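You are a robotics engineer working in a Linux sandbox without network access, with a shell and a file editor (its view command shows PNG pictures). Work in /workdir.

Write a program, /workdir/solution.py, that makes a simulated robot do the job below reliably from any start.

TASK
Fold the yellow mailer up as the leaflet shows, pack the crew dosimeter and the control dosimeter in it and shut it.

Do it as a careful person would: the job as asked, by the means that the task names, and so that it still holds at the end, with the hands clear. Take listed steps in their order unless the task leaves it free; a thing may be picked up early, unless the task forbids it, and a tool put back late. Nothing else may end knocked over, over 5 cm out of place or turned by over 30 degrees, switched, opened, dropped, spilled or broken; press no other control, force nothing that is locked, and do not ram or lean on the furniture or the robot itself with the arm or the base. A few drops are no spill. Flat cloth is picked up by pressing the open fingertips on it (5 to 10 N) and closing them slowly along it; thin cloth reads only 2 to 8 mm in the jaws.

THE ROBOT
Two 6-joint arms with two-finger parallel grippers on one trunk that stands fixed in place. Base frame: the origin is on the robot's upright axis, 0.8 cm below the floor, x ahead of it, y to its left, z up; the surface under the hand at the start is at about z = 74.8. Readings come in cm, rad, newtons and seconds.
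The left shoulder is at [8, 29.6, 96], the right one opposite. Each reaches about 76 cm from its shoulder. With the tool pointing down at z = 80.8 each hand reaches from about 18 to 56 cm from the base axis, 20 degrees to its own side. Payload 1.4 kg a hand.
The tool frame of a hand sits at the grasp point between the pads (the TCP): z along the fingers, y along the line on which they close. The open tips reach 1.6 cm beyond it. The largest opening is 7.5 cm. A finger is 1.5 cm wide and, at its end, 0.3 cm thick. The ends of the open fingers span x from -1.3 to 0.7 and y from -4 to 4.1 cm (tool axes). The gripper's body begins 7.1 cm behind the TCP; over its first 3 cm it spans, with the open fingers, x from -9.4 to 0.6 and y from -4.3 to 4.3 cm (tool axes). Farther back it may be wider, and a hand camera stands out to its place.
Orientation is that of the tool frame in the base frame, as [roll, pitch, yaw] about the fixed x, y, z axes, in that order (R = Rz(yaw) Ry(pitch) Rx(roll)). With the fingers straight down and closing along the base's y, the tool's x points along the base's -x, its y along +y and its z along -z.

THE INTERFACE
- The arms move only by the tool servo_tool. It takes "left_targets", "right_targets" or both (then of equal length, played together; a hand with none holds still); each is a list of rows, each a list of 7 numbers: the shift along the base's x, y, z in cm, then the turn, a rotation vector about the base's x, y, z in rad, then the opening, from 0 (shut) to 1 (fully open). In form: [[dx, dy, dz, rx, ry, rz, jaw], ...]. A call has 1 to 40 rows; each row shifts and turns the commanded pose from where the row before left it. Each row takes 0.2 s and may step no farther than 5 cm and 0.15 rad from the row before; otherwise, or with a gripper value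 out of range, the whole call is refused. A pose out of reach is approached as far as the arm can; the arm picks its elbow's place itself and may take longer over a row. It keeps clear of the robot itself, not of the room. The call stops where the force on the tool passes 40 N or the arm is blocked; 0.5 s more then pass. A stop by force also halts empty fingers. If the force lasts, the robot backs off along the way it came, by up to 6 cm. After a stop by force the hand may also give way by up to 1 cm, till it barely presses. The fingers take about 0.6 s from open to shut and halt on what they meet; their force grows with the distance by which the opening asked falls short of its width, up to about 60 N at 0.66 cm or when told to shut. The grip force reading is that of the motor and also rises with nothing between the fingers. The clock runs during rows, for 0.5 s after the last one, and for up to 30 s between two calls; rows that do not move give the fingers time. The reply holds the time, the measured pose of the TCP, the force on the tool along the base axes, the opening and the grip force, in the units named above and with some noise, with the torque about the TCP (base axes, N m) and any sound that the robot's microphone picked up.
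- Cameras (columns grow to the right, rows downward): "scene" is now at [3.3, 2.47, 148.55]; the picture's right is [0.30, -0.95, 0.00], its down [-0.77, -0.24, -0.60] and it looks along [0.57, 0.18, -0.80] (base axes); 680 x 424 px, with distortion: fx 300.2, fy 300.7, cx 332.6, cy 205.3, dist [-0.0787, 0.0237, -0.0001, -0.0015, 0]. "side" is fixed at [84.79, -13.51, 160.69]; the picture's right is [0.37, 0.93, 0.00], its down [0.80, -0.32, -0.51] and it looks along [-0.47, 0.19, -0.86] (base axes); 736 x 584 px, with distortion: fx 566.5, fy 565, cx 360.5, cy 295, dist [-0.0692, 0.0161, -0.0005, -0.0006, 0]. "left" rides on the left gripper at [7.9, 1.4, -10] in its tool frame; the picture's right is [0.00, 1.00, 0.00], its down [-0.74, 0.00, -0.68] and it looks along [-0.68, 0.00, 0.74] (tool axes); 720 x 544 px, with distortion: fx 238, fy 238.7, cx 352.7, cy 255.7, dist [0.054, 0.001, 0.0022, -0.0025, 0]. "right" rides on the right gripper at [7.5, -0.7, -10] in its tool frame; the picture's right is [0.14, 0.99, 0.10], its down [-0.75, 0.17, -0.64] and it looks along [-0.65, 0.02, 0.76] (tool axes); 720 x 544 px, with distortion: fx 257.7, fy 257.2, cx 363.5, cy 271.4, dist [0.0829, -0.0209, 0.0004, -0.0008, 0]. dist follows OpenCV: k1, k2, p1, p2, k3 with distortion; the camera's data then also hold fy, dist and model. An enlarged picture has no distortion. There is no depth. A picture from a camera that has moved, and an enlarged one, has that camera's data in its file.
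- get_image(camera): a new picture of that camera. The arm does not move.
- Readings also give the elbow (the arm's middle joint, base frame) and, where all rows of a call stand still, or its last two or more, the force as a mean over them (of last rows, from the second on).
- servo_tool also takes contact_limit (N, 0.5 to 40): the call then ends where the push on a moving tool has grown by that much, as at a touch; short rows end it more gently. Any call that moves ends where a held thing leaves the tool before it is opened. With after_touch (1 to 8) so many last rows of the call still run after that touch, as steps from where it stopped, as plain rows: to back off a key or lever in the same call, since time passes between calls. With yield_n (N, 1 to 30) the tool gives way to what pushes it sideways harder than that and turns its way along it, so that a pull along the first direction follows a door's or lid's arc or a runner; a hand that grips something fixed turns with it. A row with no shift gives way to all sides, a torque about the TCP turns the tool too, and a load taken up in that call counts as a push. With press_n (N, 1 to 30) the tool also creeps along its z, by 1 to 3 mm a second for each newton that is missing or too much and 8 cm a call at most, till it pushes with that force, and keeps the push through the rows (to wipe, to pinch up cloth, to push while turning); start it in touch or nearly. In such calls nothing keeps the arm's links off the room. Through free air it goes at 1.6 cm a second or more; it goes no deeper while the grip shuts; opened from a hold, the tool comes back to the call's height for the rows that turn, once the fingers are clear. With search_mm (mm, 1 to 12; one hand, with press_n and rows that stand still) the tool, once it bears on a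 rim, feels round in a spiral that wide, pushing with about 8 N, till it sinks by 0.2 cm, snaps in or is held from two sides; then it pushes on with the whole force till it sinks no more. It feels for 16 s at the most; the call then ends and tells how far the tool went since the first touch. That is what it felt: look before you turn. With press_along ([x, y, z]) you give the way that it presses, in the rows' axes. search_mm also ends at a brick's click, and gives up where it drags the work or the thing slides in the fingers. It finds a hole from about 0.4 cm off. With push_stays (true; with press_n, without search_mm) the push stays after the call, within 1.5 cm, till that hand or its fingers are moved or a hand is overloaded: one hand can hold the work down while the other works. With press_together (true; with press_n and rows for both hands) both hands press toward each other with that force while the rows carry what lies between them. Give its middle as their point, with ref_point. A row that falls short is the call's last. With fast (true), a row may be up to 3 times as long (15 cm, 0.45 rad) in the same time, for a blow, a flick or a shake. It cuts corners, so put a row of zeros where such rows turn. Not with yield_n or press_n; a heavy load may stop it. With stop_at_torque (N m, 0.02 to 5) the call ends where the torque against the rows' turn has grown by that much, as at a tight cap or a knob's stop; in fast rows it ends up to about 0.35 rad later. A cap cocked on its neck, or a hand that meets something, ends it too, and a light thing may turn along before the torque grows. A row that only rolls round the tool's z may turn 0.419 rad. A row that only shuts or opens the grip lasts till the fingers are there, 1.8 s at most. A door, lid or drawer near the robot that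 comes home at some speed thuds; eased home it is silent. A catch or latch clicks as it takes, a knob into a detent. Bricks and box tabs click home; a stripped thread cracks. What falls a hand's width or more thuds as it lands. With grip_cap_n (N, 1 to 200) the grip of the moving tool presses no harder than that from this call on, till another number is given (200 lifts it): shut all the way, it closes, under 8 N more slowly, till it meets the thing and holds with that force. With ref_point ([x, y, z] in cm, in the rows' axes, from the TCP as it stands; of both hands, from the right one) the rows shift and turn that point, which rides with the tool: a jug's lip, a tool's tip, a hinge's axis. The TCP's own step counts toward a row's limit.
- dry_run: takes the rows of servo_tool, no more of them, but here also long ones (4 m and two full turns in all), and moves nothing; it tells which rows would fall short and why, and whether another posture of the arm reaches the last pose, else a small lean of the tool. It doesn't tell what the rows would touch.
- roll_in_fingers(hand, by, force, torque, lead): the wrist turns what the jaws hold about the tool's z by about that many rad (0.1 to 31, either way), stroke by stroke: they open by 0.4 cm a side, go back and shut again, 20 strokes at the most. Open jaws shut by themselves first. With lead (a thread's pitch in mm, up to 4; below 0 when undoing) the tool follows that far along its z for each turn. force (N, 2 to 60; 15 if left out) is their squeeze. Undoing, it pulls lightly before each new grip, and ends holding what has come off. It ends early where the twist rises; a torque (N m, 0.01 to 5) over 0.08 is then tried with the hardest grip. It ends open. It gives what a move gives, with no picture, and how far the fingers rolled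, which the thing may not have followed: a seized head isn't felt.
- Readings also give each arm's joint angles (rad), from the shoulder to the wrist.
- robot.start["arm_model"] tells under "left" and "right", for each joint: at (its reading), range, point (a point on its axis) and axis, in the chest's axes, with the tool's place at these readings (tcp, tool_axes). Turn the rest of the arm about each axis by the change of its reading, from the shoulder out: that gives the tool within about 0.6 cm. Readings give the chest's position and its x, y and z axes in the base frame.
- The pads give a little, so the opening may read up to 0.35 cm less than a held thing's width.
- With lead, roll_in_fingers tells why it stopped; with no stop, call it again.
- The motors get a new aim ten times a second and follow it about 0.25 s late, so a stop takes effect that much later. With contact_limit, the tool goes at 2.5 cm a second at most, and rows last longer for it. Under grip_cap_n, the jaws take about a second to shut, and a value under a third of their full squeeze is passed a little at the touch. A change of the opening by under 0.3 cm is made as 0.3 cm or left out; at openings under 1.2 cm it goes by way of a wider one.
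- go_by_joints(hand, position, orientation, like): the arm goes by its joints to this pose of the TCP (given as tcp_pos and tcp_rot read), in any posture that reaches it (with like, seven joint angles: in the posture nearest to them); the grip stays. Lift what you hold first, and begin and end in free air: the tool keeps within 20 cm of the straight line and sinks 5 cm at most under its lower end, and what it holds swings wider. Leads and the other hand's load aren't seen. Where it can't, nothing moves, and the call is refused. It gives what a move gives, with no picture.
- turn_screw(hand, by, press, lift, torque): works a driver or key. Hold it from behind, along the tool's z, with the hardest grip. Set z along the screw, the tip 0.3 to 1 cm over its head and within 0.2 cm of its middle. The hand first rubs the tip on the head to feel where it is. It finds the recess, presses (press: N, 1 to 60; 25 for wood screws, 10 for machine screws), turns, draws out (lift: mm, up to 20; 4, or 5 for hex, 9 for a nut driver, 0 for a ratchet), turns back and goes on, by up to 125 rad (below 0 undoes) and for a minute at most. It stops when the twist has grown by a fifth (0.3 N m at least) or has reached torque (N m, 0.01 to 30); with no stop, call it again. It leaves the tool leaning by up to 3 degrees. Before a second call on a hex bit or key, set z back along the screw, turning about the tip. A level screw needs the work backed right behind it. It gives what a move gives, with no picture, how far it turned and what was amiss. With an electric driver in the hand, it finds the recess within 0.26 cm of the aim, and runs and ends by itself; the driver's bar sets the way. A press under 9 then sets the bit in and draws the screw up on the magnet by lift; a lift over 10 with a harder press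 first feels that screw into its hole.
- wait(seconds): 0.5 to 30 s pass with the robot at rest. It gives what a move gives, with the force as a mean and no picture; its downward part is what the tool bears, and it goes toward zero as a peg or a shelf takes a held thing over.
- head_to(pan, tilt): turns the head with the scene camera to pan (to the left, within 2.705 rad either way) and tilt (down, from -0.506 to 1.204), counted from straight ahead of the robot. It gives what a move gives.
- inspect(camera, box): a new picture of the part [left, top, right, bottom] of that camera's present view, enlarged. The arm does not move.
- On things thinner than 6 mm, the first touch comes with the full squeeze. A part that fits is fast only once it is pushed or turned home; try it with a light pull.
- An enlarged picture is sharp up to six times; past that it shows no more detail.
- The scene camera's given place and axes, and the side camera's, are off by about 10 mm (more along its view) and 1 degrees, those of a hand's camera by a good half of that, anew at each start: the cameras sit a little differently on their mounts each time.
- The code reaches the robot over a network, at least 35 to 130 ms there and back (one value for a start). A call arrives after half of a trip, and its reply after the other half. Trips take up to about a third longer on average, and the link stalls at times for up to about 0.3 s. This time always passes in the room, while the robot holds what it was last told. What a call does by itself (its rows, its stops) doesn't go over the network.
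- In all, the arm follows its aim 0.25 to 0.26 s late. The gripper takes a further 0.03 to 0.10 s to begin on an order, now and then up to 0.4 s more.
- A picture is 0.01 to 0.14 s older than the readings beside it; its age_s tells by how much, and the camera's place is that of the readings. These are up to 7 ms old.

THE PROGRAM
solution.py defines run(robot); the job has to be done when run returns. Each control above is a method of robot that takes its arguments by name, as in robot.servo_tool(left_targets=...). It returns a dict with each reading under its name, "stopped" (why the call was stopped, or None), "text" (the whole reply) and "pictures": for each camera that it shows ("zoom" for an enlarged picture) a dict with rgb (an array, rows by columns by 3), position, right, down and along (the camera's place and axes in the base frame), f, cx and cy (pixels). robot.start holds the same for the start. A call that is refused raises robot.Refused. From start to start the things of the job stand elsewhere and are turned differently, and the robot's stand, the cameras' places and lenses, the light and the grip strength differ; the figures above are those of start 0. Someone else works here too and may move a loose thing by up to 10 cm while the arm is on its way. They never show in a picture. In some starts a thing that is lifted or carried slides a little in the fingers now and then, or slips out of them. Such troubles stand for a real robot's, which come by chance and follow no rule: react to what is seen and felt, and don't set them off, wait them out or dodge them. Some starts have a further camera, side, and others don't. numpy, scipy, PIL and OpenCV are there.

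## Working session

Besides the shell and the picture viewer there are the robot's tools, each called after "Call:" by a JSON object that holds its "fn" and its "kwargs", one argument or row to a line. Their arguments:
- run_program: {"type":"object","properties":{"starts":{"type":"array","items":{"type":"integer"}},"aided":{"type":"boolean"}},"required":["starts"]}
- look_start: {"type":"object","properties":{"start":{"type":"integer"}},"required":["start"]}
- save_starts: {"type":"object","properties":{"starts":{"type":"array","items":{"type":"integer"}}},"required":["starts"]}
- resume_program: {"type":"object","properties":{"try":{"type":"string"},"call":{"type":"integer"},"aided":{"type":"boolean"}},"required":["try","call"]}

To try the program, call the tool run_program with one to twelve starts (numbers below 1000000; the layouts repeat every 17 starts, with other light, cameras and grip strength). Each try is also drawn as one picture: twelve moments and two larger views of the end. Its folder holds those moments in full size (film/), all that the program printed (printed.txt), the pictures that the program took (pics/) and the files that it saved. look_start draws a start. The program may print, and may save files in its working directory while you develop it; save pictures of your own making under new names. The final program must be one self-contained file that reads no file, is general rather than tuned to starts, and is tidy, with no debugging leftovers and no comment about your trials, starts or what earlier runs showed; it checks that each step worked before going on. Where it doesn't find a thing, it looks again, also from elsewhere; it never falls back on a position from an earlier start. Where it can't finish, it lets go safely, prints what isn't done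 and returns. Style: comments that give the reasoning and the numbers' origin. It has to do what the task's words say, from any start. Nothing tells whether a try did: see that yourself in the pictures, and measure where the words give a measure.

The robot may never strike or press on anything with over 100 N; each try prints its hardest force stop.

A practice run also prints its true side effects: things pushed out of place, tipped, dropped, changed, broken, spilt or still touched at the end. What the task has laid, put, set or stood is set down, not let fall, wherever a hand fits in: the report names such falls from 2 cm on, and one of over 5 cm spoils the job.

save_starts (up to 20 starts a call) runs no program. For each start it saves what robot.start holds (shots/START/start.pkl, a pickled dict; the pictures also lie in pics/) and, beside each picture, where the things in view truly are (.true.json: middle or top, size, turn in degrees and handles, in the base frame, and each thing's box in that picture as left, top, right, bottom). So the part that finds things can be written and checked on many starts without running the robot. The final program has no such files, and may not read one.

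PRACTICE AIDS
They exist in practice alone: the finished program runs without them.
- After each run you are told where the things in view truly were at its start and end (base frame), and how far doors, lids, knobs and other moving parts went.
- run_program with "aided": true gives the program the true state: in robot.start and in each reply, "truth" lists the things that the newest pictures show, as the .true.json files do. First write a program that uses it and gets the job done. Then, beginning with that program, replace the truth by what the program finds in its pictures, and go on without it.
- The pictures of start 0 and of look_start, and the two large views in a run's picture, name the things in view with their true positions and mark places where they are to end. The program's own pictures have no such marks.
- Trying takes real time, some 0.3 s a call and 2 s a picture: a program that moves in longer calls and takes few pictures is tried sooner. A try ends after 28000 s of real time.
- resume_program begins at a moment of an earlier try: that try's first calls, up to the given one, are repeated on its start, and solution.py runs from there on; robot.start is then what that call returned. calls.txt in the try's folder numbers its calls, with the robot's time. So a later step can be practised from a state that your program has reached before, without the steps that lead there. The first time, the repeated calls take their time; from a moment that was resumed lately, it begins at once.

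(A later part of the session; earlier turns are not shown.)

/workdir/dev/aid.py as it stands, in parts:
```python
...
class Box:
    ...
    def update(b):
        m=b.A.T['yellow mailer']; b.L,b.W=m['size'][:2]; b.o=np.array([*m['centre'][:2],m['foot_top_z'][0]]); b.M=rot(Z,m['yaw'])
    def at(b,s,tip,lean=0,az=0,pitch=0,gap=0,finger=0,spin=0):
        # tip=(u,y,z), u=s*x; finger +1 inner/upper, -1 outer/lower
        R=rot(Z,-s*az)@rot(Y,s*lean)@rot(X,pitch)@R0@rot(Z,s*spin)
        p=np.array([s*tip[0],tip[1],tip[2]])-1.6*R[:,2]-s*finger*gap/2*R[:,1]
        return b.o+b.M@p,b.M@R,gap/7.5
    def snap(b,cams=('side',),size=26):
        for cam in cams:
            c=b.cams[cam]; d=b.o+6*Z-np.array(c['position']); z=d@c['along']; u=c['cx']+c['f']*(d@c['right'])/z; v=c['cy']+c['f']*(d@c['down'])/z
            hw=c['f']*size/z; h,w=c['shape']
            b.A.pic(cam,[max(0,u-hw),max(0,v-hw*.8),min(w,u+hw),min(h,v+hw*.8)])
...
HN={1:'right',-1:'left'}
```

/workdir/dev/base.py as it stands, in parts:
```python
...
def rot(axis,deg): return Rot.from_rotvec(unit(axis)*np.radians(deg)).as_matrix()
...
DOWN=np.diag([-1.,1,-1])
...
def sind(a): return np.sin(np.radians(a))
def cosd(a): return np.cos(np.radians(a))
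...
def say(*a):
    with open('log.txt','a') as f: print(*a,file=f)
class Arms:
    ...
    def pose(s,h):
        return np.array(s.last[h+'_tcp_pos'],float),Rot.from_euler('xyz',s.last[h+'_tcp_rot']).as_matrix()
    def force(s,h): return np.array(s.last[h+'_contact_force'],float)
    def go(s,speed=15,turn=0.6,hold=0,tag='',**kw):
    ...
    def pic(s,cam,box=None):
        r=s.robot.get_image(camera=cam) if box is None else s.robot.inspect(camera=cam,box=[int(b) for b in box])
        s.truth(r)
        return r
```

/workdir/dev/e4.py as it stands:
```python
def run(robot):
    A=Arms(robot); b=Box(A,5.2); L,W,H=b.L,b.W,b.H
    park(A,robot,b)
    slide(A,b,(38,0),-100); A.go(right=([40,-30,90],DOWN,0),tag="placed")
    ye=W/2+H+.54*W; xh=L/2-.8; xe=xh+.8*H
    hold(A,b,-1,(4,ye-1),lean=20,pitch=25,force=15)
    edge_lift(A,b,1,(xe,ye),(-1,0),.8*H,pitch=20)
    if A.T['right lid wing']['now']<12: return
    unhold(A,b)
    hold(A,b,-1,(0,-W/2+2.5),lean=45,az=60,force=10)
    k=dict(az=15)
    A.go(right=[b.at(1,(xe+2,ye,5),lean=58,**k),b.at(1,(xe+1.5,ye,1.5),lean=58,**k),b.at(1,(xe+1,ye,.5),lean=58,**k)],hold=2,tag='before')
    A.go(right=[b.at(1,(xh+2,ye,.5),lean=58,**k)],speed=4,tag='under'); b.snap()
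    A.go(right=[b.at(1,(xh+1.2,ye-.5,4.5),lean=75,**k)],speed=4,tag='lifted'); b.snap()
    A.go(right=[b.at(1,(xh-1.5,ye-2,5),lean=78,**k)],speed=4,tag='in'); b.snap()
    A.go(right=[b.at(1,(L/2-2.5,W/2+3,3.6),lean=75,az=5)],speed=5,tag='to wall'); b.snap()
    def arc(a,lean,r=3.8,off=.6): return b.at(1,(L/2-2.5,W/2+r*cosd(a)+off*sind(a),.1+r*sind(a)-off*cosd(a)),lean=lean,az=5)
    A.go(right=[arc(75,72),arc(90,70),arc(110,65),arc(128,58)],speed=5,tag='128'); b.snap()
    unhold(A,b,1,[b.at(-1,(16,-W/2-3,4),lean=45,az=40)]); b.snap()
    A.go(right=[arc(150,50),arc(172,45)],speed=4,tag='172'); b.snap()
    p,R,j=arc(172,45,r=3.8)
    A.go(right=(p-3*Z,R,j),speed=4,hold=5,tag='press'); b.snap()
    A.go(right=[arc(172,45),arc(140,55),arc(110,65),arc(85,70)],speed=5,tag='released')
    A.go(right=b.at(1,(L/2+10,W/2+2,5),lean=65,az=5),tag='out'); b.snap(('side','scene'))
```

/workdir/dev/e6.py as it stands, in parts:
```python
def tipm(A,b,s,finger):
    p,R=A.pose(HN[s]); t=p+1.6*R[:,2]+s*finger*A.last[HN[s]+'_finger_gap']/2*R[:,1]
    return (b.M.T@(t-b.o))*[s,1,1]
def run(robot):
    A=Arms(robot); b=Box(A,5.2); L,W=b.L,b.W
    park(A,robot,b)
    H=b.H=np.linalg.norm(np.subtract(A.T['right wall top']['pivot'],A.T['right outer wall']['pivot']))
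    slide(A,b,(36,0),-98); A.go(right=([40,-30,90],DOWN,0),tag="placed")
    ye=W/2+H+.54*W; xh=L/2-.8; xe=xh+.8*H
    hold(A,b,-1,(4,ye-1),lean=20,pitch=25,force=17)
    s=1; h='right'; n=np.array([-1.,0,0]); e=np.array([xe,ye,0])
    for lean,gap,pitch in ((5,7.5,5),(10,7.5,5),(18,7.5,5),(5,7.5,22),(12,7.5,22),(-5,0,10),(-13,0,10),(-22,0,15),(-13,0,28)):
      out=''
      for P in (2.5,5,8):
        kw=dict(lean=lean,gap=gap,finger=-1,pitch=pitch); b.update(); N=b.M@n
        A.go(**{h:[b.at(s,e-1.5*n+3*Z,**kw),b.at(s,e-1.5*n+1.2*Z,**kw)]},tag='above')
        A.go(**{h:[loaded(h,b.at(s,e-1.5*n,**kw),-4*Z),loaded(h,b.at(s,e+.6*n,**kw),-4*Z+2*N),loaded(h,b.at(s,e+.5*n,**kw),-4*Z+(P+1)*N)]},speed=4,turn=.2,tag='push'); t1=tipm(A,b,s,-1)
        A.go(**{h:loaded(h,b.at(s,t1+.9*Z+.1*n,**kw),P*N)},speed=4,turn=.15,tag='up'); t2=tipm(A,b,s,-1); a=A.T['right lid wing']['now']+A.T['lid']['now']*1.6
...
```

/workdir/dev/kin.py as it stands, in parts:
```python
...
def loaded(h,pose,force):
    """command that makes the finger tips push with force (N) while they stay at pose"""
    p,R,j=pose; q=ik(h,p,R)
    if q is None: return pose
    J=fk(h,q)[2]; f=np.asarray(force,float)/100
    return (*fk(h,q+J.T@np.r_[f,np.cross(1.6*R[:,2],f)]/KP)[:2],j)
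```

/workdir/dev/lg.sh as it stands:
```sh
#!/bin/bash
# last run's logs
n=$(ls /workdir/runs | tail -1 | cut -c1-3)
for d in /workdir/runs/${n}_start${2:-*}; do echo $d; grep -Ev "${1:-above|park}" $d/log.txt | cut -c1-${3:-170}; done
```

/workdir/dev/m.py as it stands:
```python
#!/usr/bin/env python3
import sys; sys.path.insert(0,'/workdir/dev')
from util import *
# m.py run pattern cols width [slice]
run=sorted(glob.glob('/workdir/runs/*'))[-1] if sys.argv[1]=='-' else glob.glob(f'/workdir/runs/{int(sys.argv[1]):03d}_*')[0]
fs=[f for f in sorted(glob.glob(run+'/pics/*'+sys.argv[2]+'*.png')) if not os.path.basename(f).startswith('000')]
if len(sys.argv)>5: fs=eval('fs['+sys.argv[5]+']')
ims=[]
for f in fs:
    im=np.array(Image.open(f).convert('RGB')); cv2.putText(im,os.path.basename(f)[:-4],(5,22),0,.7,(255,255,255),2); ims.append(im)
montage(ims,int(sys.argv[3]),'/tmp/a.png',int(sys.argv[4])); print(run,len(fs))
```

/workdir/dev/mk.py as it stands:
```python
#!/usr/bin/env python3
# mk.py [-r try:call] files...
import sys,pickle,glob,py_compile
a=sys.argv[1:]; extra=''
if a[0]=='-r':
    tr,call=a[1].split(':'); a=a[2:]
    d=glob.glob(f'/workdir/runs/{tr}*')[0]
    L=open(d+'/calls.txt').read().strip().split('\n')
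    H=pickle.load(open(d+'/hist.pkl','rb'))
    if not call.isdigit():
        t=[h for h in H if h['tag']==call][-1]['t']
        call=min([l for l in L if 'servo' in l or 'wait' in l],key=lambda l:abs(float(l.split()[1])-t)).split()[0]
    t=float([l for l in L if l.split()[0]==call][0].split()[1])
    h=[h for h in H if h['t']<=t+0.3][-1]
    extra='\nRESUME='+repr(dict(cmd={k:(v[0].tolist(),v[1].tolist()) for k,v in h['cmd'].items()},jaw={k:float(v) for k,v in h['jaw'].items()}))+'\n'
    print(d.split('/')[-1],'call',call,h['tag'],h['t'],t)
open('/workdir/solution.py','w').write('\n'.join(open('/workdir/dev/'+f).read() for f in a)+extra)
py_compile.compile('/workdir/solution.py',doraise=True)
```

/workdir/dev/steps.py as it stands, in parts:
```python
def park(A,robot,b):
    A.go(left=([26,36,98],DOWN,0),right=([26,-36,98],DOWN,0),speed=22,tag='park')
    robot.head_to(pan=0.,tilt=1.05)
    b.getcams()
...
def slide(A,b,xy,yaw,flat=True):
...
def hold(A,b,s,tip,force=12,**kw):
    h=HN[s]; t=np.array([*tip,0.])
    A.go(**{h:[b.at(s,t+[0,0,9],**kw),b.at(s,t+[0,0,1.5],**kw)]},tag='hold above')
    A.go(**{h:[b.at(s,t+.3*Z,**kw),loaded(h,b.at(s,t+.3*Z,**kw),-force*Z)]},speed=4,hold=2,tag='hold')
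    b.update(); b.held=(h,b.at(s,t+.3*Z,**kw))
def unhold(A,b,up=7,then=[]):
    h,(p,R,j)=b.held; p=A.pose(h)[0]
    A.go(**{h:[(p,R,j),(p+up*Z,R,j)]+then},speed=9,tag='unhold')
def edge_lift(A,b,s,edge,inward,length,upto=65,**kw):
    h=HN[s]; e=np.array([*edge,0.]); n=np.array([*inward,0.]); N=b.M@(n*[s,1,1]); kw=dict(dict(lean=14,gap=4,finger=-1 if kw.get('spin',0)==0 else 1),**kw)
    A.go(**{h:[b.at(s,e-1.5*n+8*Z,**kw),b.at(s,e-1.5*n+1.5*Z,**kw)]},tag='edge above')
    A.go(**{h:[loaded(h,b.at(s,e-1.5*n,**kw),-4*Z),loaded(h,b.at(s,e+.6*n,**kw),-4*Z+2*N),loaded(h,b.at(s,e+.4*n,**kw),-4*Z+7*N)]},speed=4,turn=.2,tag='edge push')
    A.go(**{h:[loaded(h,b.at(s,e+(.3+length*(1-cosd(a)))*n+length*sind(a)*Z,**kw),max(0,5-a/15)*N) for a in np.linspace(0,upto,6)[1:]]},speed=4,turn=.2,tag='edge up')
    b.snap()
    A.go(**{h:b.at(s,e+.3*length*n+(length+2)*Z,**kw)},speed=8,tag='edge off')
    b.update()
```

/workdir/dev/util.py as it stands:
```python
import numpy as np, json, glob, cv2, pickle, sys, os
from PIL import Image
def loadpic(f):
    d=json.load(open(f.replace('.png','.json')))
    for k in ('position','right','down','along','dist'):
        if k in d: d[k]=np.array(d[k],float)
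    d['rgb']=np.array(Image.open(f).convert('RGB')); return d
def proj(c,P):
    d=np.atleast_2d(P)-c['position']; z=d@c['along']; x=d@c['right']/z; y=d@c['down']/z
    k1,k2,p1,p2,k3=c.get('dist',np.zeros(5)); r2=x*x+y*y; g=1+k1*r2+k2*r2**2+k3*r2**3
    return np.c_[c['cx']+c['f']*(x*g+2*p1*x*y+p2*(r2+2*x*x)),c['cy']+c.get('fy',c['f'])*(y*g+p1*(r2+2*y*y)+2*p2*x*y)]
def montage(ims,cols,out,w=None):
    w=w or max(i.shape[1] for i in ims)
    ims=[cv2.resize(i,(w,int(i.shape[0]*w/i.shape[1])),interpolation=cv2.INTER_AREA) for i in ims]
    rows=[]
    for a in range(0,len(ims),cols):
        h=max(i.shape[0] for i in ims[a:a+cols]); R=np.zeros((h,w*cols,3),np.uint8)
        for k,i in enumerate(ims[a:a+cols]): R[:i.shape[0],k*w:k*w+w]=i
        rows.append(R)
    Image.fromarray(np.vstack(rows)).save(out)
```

```bash
cd /workdir/dev
python3 - <<'E'
s=open('steps.py').read()
s=s[:s.index('def edge_lift')]+'''def tipm(A,b,s,finger):
    p,R=A.pose(HN[s]); t=p+1.6*R[:,2]+s*finger*A.last[HN[s]+'_finger_gap']/2*R[:,1]
    return (b.M.T@(t-b.o))*[s,1,1]
def edge_lift(A,b,s,edge,inward,length,name,upto=65,**kw):
  h=HN[s]; e=np.array([*edge,0.]); n=np.array([*inward,0.]); kw=dict(dict(lean=14,gap=4,finger=-1 if kw.get('spin',0)==0 else 1),**kw)
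  for k in range(3):
    N=b.M@(n*[s,1,1])
    A.go(**{h:[b.at(s,e-1.2*n+7*Z,**kw),b.at(s,e-1.2*n+1.5*Z,**kw)]},tag='edge above')
    A.go(**{h:[loaded(h,b.at(s,e-1.2*n,**kw),-3*Z),loaded(h,b.at(s,e+.8*n,**kw),-3*Z+3*N),loaded(h,b.at(s,e+.8*n,**kw),-2.5*Z+7*N)]},speed=4,turn=.2,tag='edge push')
    t=tipm(A,b,s,kw['finger']); say('   contact',(t-e).round(2))
    A.go(**{h:[loaded(h,b.at(s,t+length*(1-cosd(a))*n+length*sind(a)*Z,**kw),np.interp(a,[0,25,65],[6,5,1])*N+Z) for a in np.linspace(0,upto,6)]},speed=4,turn=.2,tag='edge up')
    b.snap()
    A.go(**{h:b.at(s,e+.3*length*n+(length*sind(upto)+3)*Z,**kw)},speed=8,tag='edge off')
    b.snap(); b.update()
    if sum(A.T[n]['now'] for n in name)>10: return
  raise Exception('no lift')
'''
open('steps.py','w').write(s)
s=open('e4.py').read()
s=s.replace("xe=xh+.8*H","xe=xh+.77*H").replace(".8*H,pitch=20",".77*H,['right lid wing'],pitch=20")
open('e4.py','w').write(s)
E
./mk.py base.py kin.py aid.py steps.py e4.py
```

```text
(no output)
```

Call:
{"fn": "run_program", "kwargs": {
  "starts": [2],
  "aided": true
}}

```text
start 2: the program crashed; ended at 45 s after 28 calls; force stops 0; side effects: cm box lid is still touched; picture: runs/024_start2/film.png
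truly, at the start (base frame, cm): yellow mailer middle [41.5, 1.8, 74.5], turned -86.0 degrees; crew dosimeter middle [55.3, 28.2, 75.4], turned -135.0 degrees; yellow mailer inside top [42.0, 1.9, 74.6], turned -86.0 degrees; control dosimeter middle [35.5, -31.3, 75.4], turned 84.0 degrees; yellow mailer right front ear middle [33.3, -9.5, 74.5], turned to -0.0 degrees (shut 90.0, open 0.0); yellow mailer right wall top middle [42.4, -11.8, 74.5], turned to 0.0 degrees (shut 90.0, open 0.0); yellow mailer right outer wall middle [42.2, -9.0, 74.5], turned to 0.0 degrees (shut 90.0, open 0.0); yellow mailer right inner wall middle [42.6, -14.6, 74.5], turned to 0.0 degrees (shut 90.0, open 0.0); yellow mailer front wall middle [32.5, 1.3, 74.5], turned to 0.0 degrees (shut 90.0, open 0.0); yellow mailer right back ear middle [51.1, -8.4, 74.5], turned to 0.0 degrees (shut 90.0, open 0.0); yellow mailer left front ear middle [32.0, 12.0, 74.5], turned to -0.0 degrees (shut 90.0, open 0.0); yellow mailer back wall middle [50.6, 2.4, 74.5], turned to -0.0 degrees (shut 90.0, open 0.0); yellow mailer left outer wall middle [40.8, 12.6, 74.5], turned to 0.0 degrees (shut 90.0, open 0.0); yellow mailer left wall top middle [40.7, 15.5, 74.5], turned to 0.0 degrees (shut 90.0, open 0.0); yellow mailer right lid wing middle [60.4, -6.3, 74.5], turned to 0.0 degrees (shut 90.0, open 0.0); yellow mailer left back ear middle [49.7, 13.2, 74.5], turned to 0.0 degrees (shut 90.0, open 0.0)
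truly, at the end (base frame, cm): yellow mailer middle [38.9, 0.4, 74.5], turned -96.0 degrees; crew dosimeter middle [55.3, 28.2, 75.4], turned -135.0 degrees; yellow mailer inside top [39.3, 0.4, 74.6], turned -96.0 degrees; control dosimeter middle [35.5, -31.3, 75.4], turned 84.0 degrees; yellow mailer left lid wing middle [58.0, 7.9, 74.5], turned to 0.1 degrees (shut 90.0, open 0.0); yellow mailer lid middle [56.8, -1.3, 74.5], turned to 0.1 degrees (shut 90.0, open 0.0); yellow mailer right lid wing middle [56.2, -10.6, 74.5], turned to 0.0 degrees (shut 90.0, open 0.0); yellow mailer back wall middle [47.9, -0.5, 74.5], turned to -0.1 degrees (shut 90.0, open 0.0); yellow mailer left back ear middle [48.8, 10.3, 74.5], turned to 0.0 degrees (shut 90.0, open 0.0); yellow mailer tuck flap middle [65.4, -2.2, 74.5], turned to 0.0 degrees (shut 90.0, open 0.0); yellow mailer right back ear middle [46.7, -11.2, 74.5], turned to 0.0 degrees (shut 90.0, open 0.0); yellow mailer left outer wall middle [39.9, 11.2, 74.5], turned to 0.0 degrees (shut 90.0, open 0.0); yellow mailer left wall top middle [40.2, 14.0, 74.5], turned to 0.1 degrees (shut 90.0, open 0.0); yellow mailer right outer wall middle [37.8, -10.3, 74.5], turned to 0.0 degrees (shut 90.0, open 0.0); yellow mailer right wall top middle [37.6, -13.1, 74.5], turned to 0.2 degrees (shut 90.0, open 0.0); yellow mailer right inner wall middle [37.3, -15.9, 74.6], turned to -0.0 degrees (shut 90.0, open 0.0)
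truly, parts that move: yellow mailer right front ear turns from 90 (shut) to 0 (open) degrees: -0 at the start, -0 to -0 on the way, 0 at the end; yellow mailer right wall top turns from 90 (shut) to 0 (open) degrees: 0 at the start, 0 to 0.2 on the way, 0.2 at the end; yellow mailer right outer wall turns from 90 (shut) to 0 (open) degrees: 0 at the start, 0 to 0 on the way, 0 at the end; yellow mailer right inner wall turns from 90 (shut) to 0 (open) degrees: 0 at the start, 0 to 0 on the way, -0 at the end; yellow mailer front wall turns from 90 (shut) to 0 (open) degrees: 0 at the start, 0 to 0 on the way, 0 at the end; yellow mailer right back ear turns from 90 (shut) to 0 (open) degrees: 0 at the start, 0 to 0 on the way, 0 at the end; yellow mailer left front ear turns from 90 (shut) to 0 (open) degrees: -0 at the start, -0 to -0 on the way, 0 at the end; yellow mailer back wall turns from 90 (shut) to 0 (open) degrees: -0 at the start, -0.1 to -0 on the way, -0.1 at the end
Traceback (most recent call last):
  File "solution.py", line 213, in run
    edge_lift(A,b,1,(xe,ye),(-1,0),.77*H,['right lid wing'],pitch=20)
    ~~~~~~~~~^^^^^^^^^^^^^^^^^^^^^^^^^^^^^^^^^^^^^^^^^^^^^^^^^^^^^^^^
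  File "solution.py", line 205, in edge_lift
    raise Exception('no lift')
Exception: no lift
```

```bash
cd /workdir && dev/lg.sh 'above|park|slid'; dev/m.py - zoom 4 360
```

```text
/workdir/runs/024_start2
   tips [-0.1 -0.2  0.2] [0.4 0.2 0.2]
12.8 placed | r e[-0.1  0.  -0.4] F[-0. -0.  0.] g0.0 :: [38.8, 0.4, 74.5] -96/0 
19.6 hold | l e[ 6.6 -4.2  8.3] F[-0. -0. 14.] g0.0 :: [38.9, 0.4, 74.5] -96/0 
25.5 edge push | r e[ 0.4 -4.1  0.3] F[-3. -8.  6.] g4.06 :: [38.9, 0.4, 74.5] -96/0 
   contact [-0.8 -0.1  0.7]
27.9 edge up | r e[ 0.1 -0.   0.3] F[-2. -1.  0.] g4.0 :: [38.9, 0.4, 74.5] -96/0 
29.2 edge off | r e[-0.   0.2 -0.4] F[ 2.  1. -1.] g4.0 :: [38.9, 0.4, 74.5] -96/0 
33.6 edge push | r e[ 0.2 -4.1  0.3] F[ 1. -7.  5.] g4.06 :: [38.9, 0.4, 74.5] -96/0 
   contact [-0.8 -0.3  0.7]
36.0 edge up | r e[-0.1  0.   0.1] F[-3. -0.  0.] g4.0 :: [38.9, 0.4, 74.5] -96/0 
37.0 edge off | r e[-0.3  0.2 -0.7] F[-0. -0.  0.] g4.0 :: [38.9, 0.4, 74.5] -96/0 
41.5 edge push | r e[ 0.  -4.1  0.3] F[-2. -8.  6.] g4.06 :: [38.9, 0.4, 74.5] -96/0 
   contact [-0.8 -0.5  0.7]
43.6 edge up | r e[-0.1  0.1  0.1] F[-1.  0.  0.] g4.0 :: [38.9, 0.4, 74.5] -96/0 
44.9 edge off | r e[-0.3  0.2 -0.6] F[-1. -2. -1.] g4.0 :: [38.9, 0.4, 74.5] -96/0 
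/workdir/runs/024_start2 6
```

```bash
cd /workdir/dev && cat > e7.py <<'E'
def run(robot):
    A=Arms(robot); A.pic('scene'); A.pic('side'); b=Box(A,5.2); L,W,H=b.L,b.W,b.H
    s=1;h='right';n=np.array([-1.,0,0]);N=b.M@n; kw=dict(lean=14,gap=4,finger=-1,pitch=20)
    t=tipm(A,b,s,-1); length=4
    for a in (0,4,8,12,17,24):
        A.go(right=loaded(h,b.at(s,t+length*(1-cosd(a))*n+length*sind(a)*Z,**kw),6*N+Z),speed=4,turn=.2,tag='up')
        A.pic('right',[260,200,500,380])
        print(a,(tipm(A,b,s,-1)-t).round(2).tolist(),A.force(h),A.T['right lid wing']['now'])
E
./mk.py -r 024:'edge push' base.py kin.py aid.py steps.py e7.py
```

```text
024_start2 call 24 edge push 41.5 41.5
```

Call:
{"fn": "resume_program", "kwargs": {
  "try": "024_start2",
  "call": 24,
  "aided": true
}}

```text
start 2: the program ran to its end; ended at 47 s after 14 calls; force stops 0; side effects: cm box lid is still touched; picture: runs/025_start2/film.png
truly, at the start (base frame, cm): yellow mailer middle [41.5, 1.8, 74.5], turned -86.0 degrees; crew dosimeter middle [55.3, 28.2, 75.4], turned -135.0 degrees; yellow mailer inside top [42.0, 1.9, 74.6], turned -86.0 degrees; control dosimeter middle [35.5, -31.3, 75.4], turned 84.0 degrees; yellow mailer right front ear middle [33.3, -9.5, 74.5], turned to -0.0 degrees (shut 90.0, open 0.0); yellow mailer right wall top middle [42.4, -11.8, 74.5], turned to 0.0 degrees (shut 90.0, open 0.0); yellow mailer right outer wall middle [42.2, -9.0, 74.5], turned to 0.0 degrees (shut 90.0, open 0.0); yellow mailer right inner wall middle [42.6, -14.6, 74.5], turned to 0.0 degrees (shut 90.0, open 0.0); yellow mailer front wall middle [32.5, 1.3, 74.5], turned to 0.0 degrees (shut 90.0, open 0.0); yellow mailer right back ear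 middle [51.1, -8.4, 74.5], turned to 0.0 degrees (shut 90.0, open 0.0); yellow mailer left front ear middle [32.0, 12.0, 74.5], turned to -0.0 degrees (shut 90.0, open 0.0); yellow mailer back wall middle [50.6, 2.4, 74.5], turned to -0.0 degrees (shut 90.0, open 0.0); yellow mailer left outer wall middle [40.8, 12.6, 74.5], turned to 0.0 degrees (shut 90.0, open 0.0); yellow mailer left wall top middle [40.7, 15.5, 74.5], turned to 0.0 degrees (shut 90.0, open 0.0); yellow mailer right lid wing middle [60.4, -6.3, 74.5], turned to 0.0 degrees (shut 90.0, open 0.0); yellow mailer left back ear middle [49.7, 13.2, 74.5], turned to 0.0 degrees (shut 90.0, open 0.0)
truly, at the end (base frame, cm): yellow mailer middle [38.9, 0.4, 74.5], turned -96.0 degrees; crew dosimeter middle [55.3, 28.2, 75.4], turned -135.0 degrees; yellow mailer inside top [39.3, 0.4, 74.6], turned -96.0 degrees; control dosimeter middle [35.5, -31.3, 75.4], turned 84.0 degrees; yellow mailer left lid wing middle [58.0, 7.9, 74.5], turned to 0.1 degrees (shut 90.0, open 0.0); yellow mailer lid middle [56.8, -1.3, 74.5], turned to 0.1 degrees (shut 90.0, open 0.0); yellow mailer right lid wing middle [56.2, -10.6, 74.5], turned to 0.1 degrees (shut 90.0, open 0.0); yellow mailer back wall middle [47.9, -0.4, 74.5], turned to -0.1 degrees (shut 90.0, open 0.0); yellow mailer left back ear middle [48.8, 10.3, 74.5], turned to 0.0 degrees (shut 90.0, open 0.0); yellow mailer right back ear middle [46.7, -11.2, 74.5], turned to 0.0 degrees (shut 90.0, open 0.0); yellow mailer tuck flap middle [65.4, -2.2, 74.5], turned to 0.0 degrees (shut 90.0, open 0.0); yellow mailer left outer wall middle [39.9, 11.2, 74.5], turned to 0.0 degrees (shut 90.0, open 0.0); yellow mailer right outer wall middle [37.8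, -10.3, 74.5], turned to 0.0 degrees (shut 90.0, open 0.0); yellow mailer left wall top middle [40.2, 14.0, 74.5], turned to 0.1 degrees (shut 90.0, open 0.0); yellow mailer right wall top middle [37.6, -13.1, 74.5], turned to 0.2 degrees (shut 90.0, open 0.0); yellow mailer left inner wall middle [40.5, 16.8, 74.5], turned to -0.0 degrees (shut 90.0, open 0.0)
truly, parts that move: yellow mailer right front ear turns from 90 (shut) to 0 (open) degrees: -0 at the start, -0 to -0 on the way, 0 at the end; yellow mailer right wall top turns from 90 (shut) to 0 (open) degrees: 0 at the start, 0 to 0.2 on the way, 0.2 at the end; yellow mailer right outer wall turns from 90 (shut) to 0 (open) degrees: 0 at the start, 0 to 0 on the way, 0 at the end; yellow mailer right inner wall turns from 90 (shut) to 0 (open) degrees: 0 at the start, 0 to 0 on the way, -0 at the end; yellow mailer front wall turns from 90 (shut) to 0 (open) degrees: 0 at the start, 0 to 0 on the way, 0 at the end; yellow mailer right back ear turns from 90 (shut) to 0 (open) degrees: 0 at the start, 0 to 0 on the way, 0 at the end; yellow mailer left front ear turns from 90 (shut) to 0 (open) degrees: -0 at the start, -0 to -0 on the way, 0 at the end; yellow mailer back wall turns from 90 (shut) to 0 (open) degrees: -0 at the start, -0.1 to -0 on the way, -0.1 at the end
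0 [0.02, 0.04, 0.15] [-0.8 -6.9  0.6] 0.1
4 [0.01, 0.09, 0.22] [-0.9 -7.   0.4] 0.1
8 [0.01, 0.08, 0.25] [ 0.  -6.6 -0.1] 0.6
12 [0.02, 0.07, 0.55] [-0.1 -5.5 -0.6] 4.7
17 [-0.04, 0.04, 0.94] [-2.4 -6.2 -0.1] 10.0
24 [-3.89, -0.63, 2.13] [-1.3  0.5  0.2] 0.1
```

```bash
cd /workdir && dev/m.py - zoom 3 460
```

```text
/workdir/runs/025_start2 6
```

View /tmp/a.png

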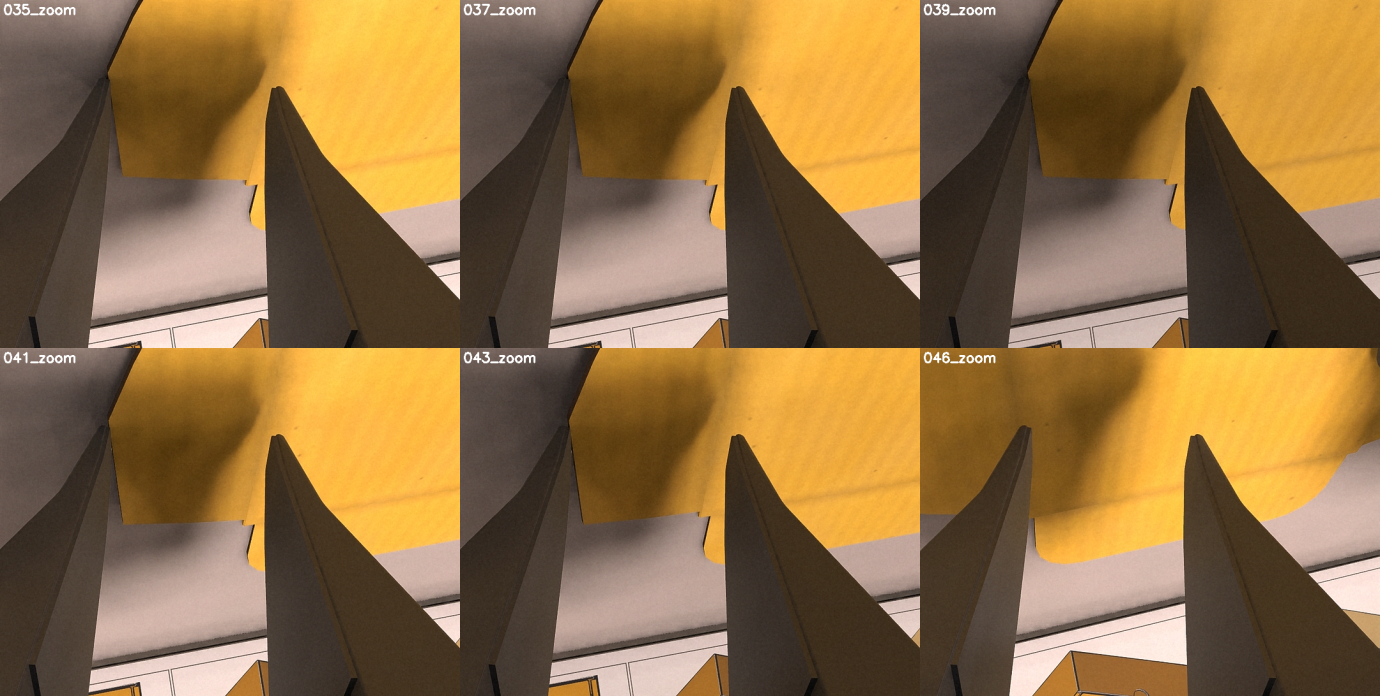

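```bash
cd /workdir/dev
python3 - <<'E'
s=open('steps.py').read()
s=s[:s.index('def edge_lift')]+'''def edge_lift(A,b,s,edge,inward,length,name,upto=32,**kw):
  h=HN[s]; e=np.array([*edge,0.]); n=np.array([*inward,0.]); kw=dict(finger=-1 if kw.get('spin',0)==0 else 1,**kw)
  for gap,l0,l1 in ((0,-14,-24),(4,7,-20),(0,-22,-30)):
    N=b.M@(n*[s,1,1]); at=lambda t,l=l0:b.at(s,t,lean=l,gap=gap,**kw)
    A.go(**{h:[at(e-1.2*n+4*Z,0),at(e-1.2*n+1.2*Z)]},tag='edge above')
    A.go(**{h:[loaded(h,at(e-1.2*n),-3*Z),loaded(h,at(e+.8*n),-3*Z+3*N),loaded(h,at(e+.8*n),-2.5*Z+6*N)]},speed=4,turn=.2,tag='edge push')
    t=tipm(A,b,s,kw['finger']); say('   contact',(t-e).round(2))
    A.go(**{h:[loaded(h,at(t+length*(1-cosd(a*upto))*n+length*sind(a*upto)*Z,l0+a*(l1-l0)),(4.5-1.5*a)*N+1.5*Z) for a in np.linspace(0,1,4)]},speed=4,turn=.2,tag='edge up')
    A.go(**{h:[at(t+length*sind(upto)*Z),at(e-2*n+(length*sind(upto)+1.5)*Z,10)]},speed=8,tag='edge off')
    b.snap(); b.update()
    if sum(A.T[n]['now'] for n in name)>5: return
  raise Exception('no lift')
'''
open('steps.py','w').write(s)
s=open('e4.py').read()
s=s.replace("(38,0),-100","(36,0),-102").replace(".54*W",".62*W").replace("['right lid wing'],pitch=20","['right lid wing'],pitch=22").replace("['now']<12","['now']<5")
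s=s.replace("    unhold(A,b)\n","""    k=dict(lean=35,pitch=15,gap=7.5,finger=-1); r=.77*H
    A.go(right=[b.at(1,(xe+1.5,ye,2),**k),loaded('right',b.at(1,(xe+1,ye,0),**k),-1.5*Z),loaded('right',b.at(1,(xe-1.5,ye,0),**k),-1.5*Z),b.at(1,(xh+1,ye,2),**k)],speed=4,tag='rebite')
    A.go(right=b.at(1,(xe+2,ye,4),**k),tag='rebite off')
    unhold(A,b)
""")
open('e4.py','w').write(s)
E
./mk.py base.py kin.py aid.py steps.py e4.py
```

```text
(no output)
```

Call:
{"fn": "run_program", "kwargs": {
  "starts": [2],
  "aided": true
}}

```text
start 2: the program ran to its end; ended at 65 s after 41 calls; force stops 0; side effects: cm box is still touched; picture: runs/026_start2/film.png
truly, at the start (base frame, cm): yellow mailer middle [41.5, 1.8, 74.5], turned -86.0 degrees; crew dosimeter middle [55.3, 28.2, 75.4], turned -135.0 degrees; yellow mailer inside top [42.0, 1.9, 74.6], turned -86.0 degrees; control dosimeter middle [35.5, -31.3, 75.4], turned 84.0 degrees; yellow mailer right front ear middle [33.3, -9.5, 74.5], turned to -0.0 degrees (shut 90.0, open 0.0); yellow mailer right wall top middle [42.4, -11.8, 74.5], turned to 0.0 degrees (shut 90.0, open 0.0); yellow mailer right outer wall middle [42.2, -9.0, 74.5], turned to 0.0 degrees (shut 90.0, open 0.0); yellow mailer right inner wall middle [42.6, -14.6, 74.5], turned to 0.0 degrees (shut 90.0, open 0.0); yellow mailer front wall middle [32.5, 1.3, 74.5], turned to 0.0 degrees (shut 90.0, open 0.0); yellow mailer right back ear middle [51.1, -8.4, 74.5], turned to 0.0 degrees (shut 90.0, open 0.0); yellow mailer left front ear middle [32.0, 12.0, 74.5], turned to -0.0 degrees (shut 90.0, open 0.0); yellow mailer back wall middle [50.6, 2.4, 74.5], turned to -0.0 degrees (shut 90.0, open 0.0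); yellow mailer left outer wall middle [40.8, 12.6, 74.5], turned to 0.0 degrees (shut 90.0, open 0.0); yellow mailer left wall top middle [40.7, 15.5, 74.5], turned to 0.0 degrees (shut 90.0, open 0.0); yellow mailer right lid wing middle [60.4, -6.3, 74.5], turned to 0.0 degrees (shut 90.0, open 0.0); yellow mailer left back ear middle [49.7, 13.2, 74.5], turned to 0.0 degrees (shut 90.0, open 0.0)
truly, at the end (base frame, cm): yellow mailer middle [36.4, 0.8, 74.5], turned -99.0 degrees; crew dosimeter middle [55.3, 28.2, 75.4], turned -135.0 degrees; yellow mailer inside top [36.9, 0.8, 74.6], turned -99.0 degrees; control dosimeter middle [35.5, -31.3, 75.4], turned 84.0 degrees; yellow mailer front wall middle [27.5, 2.2, 74.5], turned to 0.0 degrees (shut 90.0, open 0.0); yellow mailer left front ear middle [29.3, 12.9, 74.5], turned to 0.0 degrees (shut 90.0, open 0.0); yellow mailer left outer wall middle [38.1, 11.5, 74.5], turned to 0.0 degrees (shut 90.0, open 0.0); yellow mailer right back ear middle [43.6, -11.2, 74.5], turned to 0.0 degrees (shut 90.0, open 0.0); yellow mailer right inner wall middle [33.9, -15.4, 74.5], turned to -0.0 degrees (shut 90.0, open 0.0); yellow mailer left wall top middle [38.5, 14.3, 74.5], turned to 0.1 degrees (shut 90.0, open 0.0); yellow mailer right wall top middle [34.4, -12.7, 74.5], turned to 0.1 degrees (shut 90.0, open 0.0); yellow mailer right front ear middle [26.0, -8.5, 74.5], turned to 0.0 degrees (shut 90.0, open 0.0); yellow mailer right outer wall middle [34.8, -9.9, 74.5], turned to 0.0 degrees (shut 90.0, open 0.0); yellow mailer back wall middle [45.4, -0.6, 74.5], turned to 0.0 degrees (shut 90.0, open 0.0); yellow mailer right lid wing middle [53.1, -11.1, 74.8], turned to 6.3 degrees (shut 90.0,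 open 0.0); yellow mailer left inner wall middle [38.9, 17.1, 74.5], turned to -0.0 degrees (shut 90.0, open 0.0)
truly, parts that move: yellow mailer right front ear turns from 90 (shut) to 0 (open) degrees: -0 at the start, -0 to -0 on the way, 0 at the end; yellow mailer right wall top turns from 90 (shut) to 0 (open) degrees: 0 at the start, 0 to 0.1 on the way, 0.1 at the end; yellow mailer right outer wall turns from 90 (shut) to 0 (open) degrees: 0 at the start, 0 to 0 on the way, 0 at the end; yellow mailer right inner wall turns from 90 (shut) to 0 (open) degrees: 0 at the start, 0 to 0 on the way, -0 at the end; yellow mailer front wall turns from 90 (shut) to 0 (open) degrees: 0 at the start, 0 to 0 on the way, 0 at the end; yellow mailer right back ear turns from 90 (shut) to 0 (open) degrees: 0 at the start, 0 to 0 on the way, 0 at the end; yellow mailer left front ear turns from 90 (shut) to 0 (open) degrees: -0 at the start, -0 to -0 on the way, 0 at the end; yellow mailer back wall turns from 90 (shut) to 0 (open) degrees: -0 at the start, -0 to -0 on the way, 0 at the end
STOPPED hold ["left hand out of reach, approached as far as the arm can: row 7 (row 7: the arm would meet the robot's body; short by 0.8 cm and 0.035 rad)"]
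STOPPED unhold ["left hand out of reach, approached as far as the arm can: row 3 (row 3: the arm would meet the robot's body; short by 0.3 cm and 0.0 rad)"]
```

```bash
cd /workdir && dev/lg.sh 'above|park|slid'; dev/m.py - zoom 4 360
```

```text
/workdir/runs/026_start2
   tips [-0.2 -0.2  0.2] [-0.3 -0.   0.3]
13.7 placed | r e[ 0. -0.  0.] F[-1.  0. -1.] g0.0 :: [36.3, 0.3, 74.5] -98/0 
20.5 hold | l e[ 6.4 -4.3  8.1] F[-0. -0. 17.] g0.0 :: [36.4, 0.3, 74.5] -98/0 
26.6 edge push | r e[-0.8 -4.4  0.9] F[-5. -8.  4.] g0.0 :: [36.4, 0.3, 74.5] -98/0 
   contact [-0.6 -0.3  0.5]
29.0 edge up | r e[0.1 0.  0.2] F[-3. -1.  0.] g0.0 :: [36.4, 0.3, 74.5] -98/0 rW=6
30.8 edge off | r e[-0.1 -0.  -0.2] F[1. 0. 0.] g0.0 :: [36.4, 0.3, 74.5] -98/0 rW=6
34.9 rebite | r e[-0.2 -1.8 -0.8] F[ 2. -2. -1.] g7.5 :: [36.4, 0.3, 74.5] -98/0 rW=20
35.8 rebite off | r e[ 0.2 -0.1 -0.2] F[ 3.  0. -1.] g7.5 :: [36.4, 0.3, 74.5] -98/0 rW=7
38.6 unhold | l e[-0.2  0.1 -0.6] F[-0.  0.  0.] g0.0 :: [36.4, 0.3, 74.5] -98/0 rW=7
43.6 hold | l e[0. 0. 0.] F[-1.  0.  6.] g0.0 left hand out of reach, approached as far as the arm can: row 7 (row 7: the arm would meet :: [37.2, -0.4, 74.5] -98/0 rW=7
46.0 before | r e[-0.3 -0.1  0.5] F[-0.  0.  2.] g0.0 :: [37.2, -0.4, 74.5] -98/0 rW=7
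47.3 under | r e[-0.3 -0.1  0.6] F[ 1. -0. -1.] g0.0 :: [37.2, -0.4, 74.5] -98/0 rW=6
49.1 lifted | r e[-0.1  0.1  0.5] F[ 2. -1. -0.] g0.0 :: [37.2, -0.4, 74.5] -98/0 rW=6
50.6 in | r e[-0.  -0.2  0.7] F[ 0. -1.  1.] g0.0 :: [37.2, -0.4, 74.5] -98/0 rW=6
53.0 to wall | r e[-0.1 -0.  -0. ] F[-0. -1. -0.] g0.0 :: [37.2, -0.4, 74.5] -98/0 rW=6
55.3 128 | r e[-0.2 -0.   0.1] F[ 2.  0. -2.] g0.0 :: [37.2, -0.4, 74.5] -98/0 rW=6
56.5 unhold | l e[0. 0. 0.] F[ 0. -0.  3.] g0.0 left hand out of reach, approached as far as the arm can: row 3 (row 3: the arm would meet :: [36.4, 0.8, 74.5] -99/0 rW=6
58.0 172 | r e[-0.3 -0.1 -0.1] F[ 2.  0. -0.] g0.0 :: [36.4, 0.8, 74.5] -99/0 rW=6
60.5 press | r e[0.7 0.7 2.3] F[-0.  0.  4.] g0.0 :: [36.4, 0.8, 74.5] -99/0 rW=6
62.9 released | r e[-0.1 -0.   0.2] F[0. 0. 0.] g0.0 :: [36.4, 0.8, 74.5] -99/0 rW=6
64.5 out | r e[ 0.  -0.   0.1] F[-1.  1.  1.] g0.0 :: [36.4, 0.8, 74.5] -99/0 rW=6
/workdir/runs/026_start2 11
```

```bash
cd /workdir/dev
python3 - <<'E'
s=open('steps.py').read()
s=s[:s.index('def edge_lift')]+'''def bite(A,b,s,e,n,length,at,finger,gap,l0,l1,a0,a1,f0,f1):
    """at(tip,lean,gap); e = flat edge point; flap now at a0"""
    h=HN[s]; N=b.M@(n*[s,1,1]); e=e+length*(1-cosd(a0))*n
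    A.go(**{h:[at(e-1.2*n+4*Z,l0,gap),at(e-1.2*n+1.2*Z,l0,gap)]},tag='edge above')
    A.go(**{h:[loaded(h,at(e-1.2*n,l0,gap),-3*Z),loaded(h,at(e+.8*n,l0,gap),-3*Z+3*N),loaded(h,at(e+.8*n,l0,gap),-2.5*Z+5*N)]},speed=4,turn=.2,tag='edge push')
    t=tipm(A,b,s,finger); say('   contact',(t-e).round(2))
    arc=lambda a:t+length*((cosd(a0)-cosd(a))*n+(sind(a)-sind(a0))*Z)
    A.go(**{h:[loaded(h,at(arc(a0+k*(a1-a0)),l0+k*(l1-l0),gap),(f0+k*(f1-f0))*N+1.5*Z) for k in np.linspace(0,1,6)]},speed=4,turn=.25,tag='edge up')
    A.go(**{h:[at(arc(a1),l1,gap),at(e-2*n+(length*sind(a1)+1)*Z,max(l1,10),gap)]},speed=8,tag='edge off')
    b.update()
def turned(b,pose,pivot,axis,deg):
    R=b.M@rot(axis,deg)@b.M.T; c=b.o+b.M@pivot
    return c+R@(pose[0]-c),R@pose[1],pose[2]
def ang(A,n): return A.T[n]['now']
def front_up(A,b):
    L,W,H=b.L,b.W,b.H; s=-1
    hold(A,b,1,(-1,W/2+2.6),spin=-90,lean=20,force=15)
    at=lambda t,l,g,f=1:b.at(s,t,pitch=l,gap=g,spin=-90,finger=f)
    e=np.array([3.2,-W/2-H,0])
    for g,l0,l1 in ((0,-14,-26),(4,7,-20),(0,-22,-30)):
        bite(A,b,s,e,Y,H,at,1,g,l0,l1,0,28,4.5,3); b.snap()
        if ang(A,'front wall')>3: break
    bite(A,b,s,e,Y,H,at,1,5,15,25,ang(A,'front wall'),80,3,1); b.snap()
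    F=ang(A,'front wall'); d=np.array([0,-cosd(F),sind(F)]); h0=np.array([3.8,-W/2,.1])
    A.go(left=[at(h0+(H+1.5)*d,90-F,3,0),at(h0+(H-2.3)*d,90-F,2.4,0)],speed=6,tag='round wall')
    g=at(h0+(H-2.3)*d,90-F,0,0)
    A.go(left=g,grip_cap_n=12,hold=5,tag='pinch'); b.snap()
    tp=lambda a:turned(b,g,[0,W/2,.1],-X,a)
    A.go(left=[tp(a) for a in range(10,81,10)],speed=8,tag='page'); b.snap()
    A.go(left=[tp(a) for a in (65,50,35,25)],speed=8,tag='page back')
    p,R,_=tp(25); A.go(left=[(p,R,.5),(p-5*R[:,2],R,.5)],tag='let go')
    unhold(A,b,3,[b.at(1,(L/2+3,W/2+2,9),spin=-90,lean=25)]); b.snap(); b.update()
def back_over(A,b):
    L,W,H=b.L,b.W,b.H
    hold(A,b,-1,(L/2-4,-W/2+2.5),lean=45,az=40,force=10)
    B=ang(A,'back wall')
    def arc(a,lean,r=3.8,off=.6,u=L/2-2.5): return b.at(1,(u,W/2+r*cosd(a)+off*sind(a),.1+r*sind(a)-off*cosd(a)),lean=lean,az=8)
    A.go(right=[b.at(1,(L/2+9,W/2+7,7),lean=60,az=8),b.at(1,(L/2+7,W/2+7.5,1.5),lean=66,az=8)],tag='beside')
    A.go(right=[b.at(1,(L/2-2.5,W/2+7.5,1.5),lean=68,az=8)],speed=6,tag='under'); b.snap()
    A.go(right=[arc(42,75,6.3),arc(60,75,4.5),arc(75,72),arc(90,70)],speed=5,tag='90'); b.snap()
    A.go(right=[arc(110,65),arc(128,58)],speed=5,tag='128'); b.snap()
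    unhold(A,b,1,[b.at(-1,(16,-W/2,4),lean=45,az=30)]); b.snap()
    A.go(right=[arc(150,50),arc(172,45)],speed=4,tag='172')
    A.go(right=loaded('right',arc(172,45,off=.3),-10*Z),speed=4,hold=10,tag='press'); b.snap()
    A.go(right=[arc(172,45),arc(140,55),arc(110,65),arc(80,70)],speed=5,tag='released')
    A.go(right=b.at(1,(L/2+10,W/2+2,5),lean=65,az=8),tag='out'); b.snap(('side','scene')); b.update()
'''
open('steps.py','w').write(s)
E
cat > e4.py <<'E'
def run(robot):
    A=Arms(robot); b=Box(A,5.2)
    park(A,robot,b)
    slide(A,b,(43,0),-90); A.go(left=([32,14,88],DOWN,0),right=([42,-14,88],DOWN,0),tag="placed")
    front_up(A,b)
    back_over(A,b)
E
./mk.py base.py kin.py aid.py steps.py e4.py
```

```text
(no output)
```

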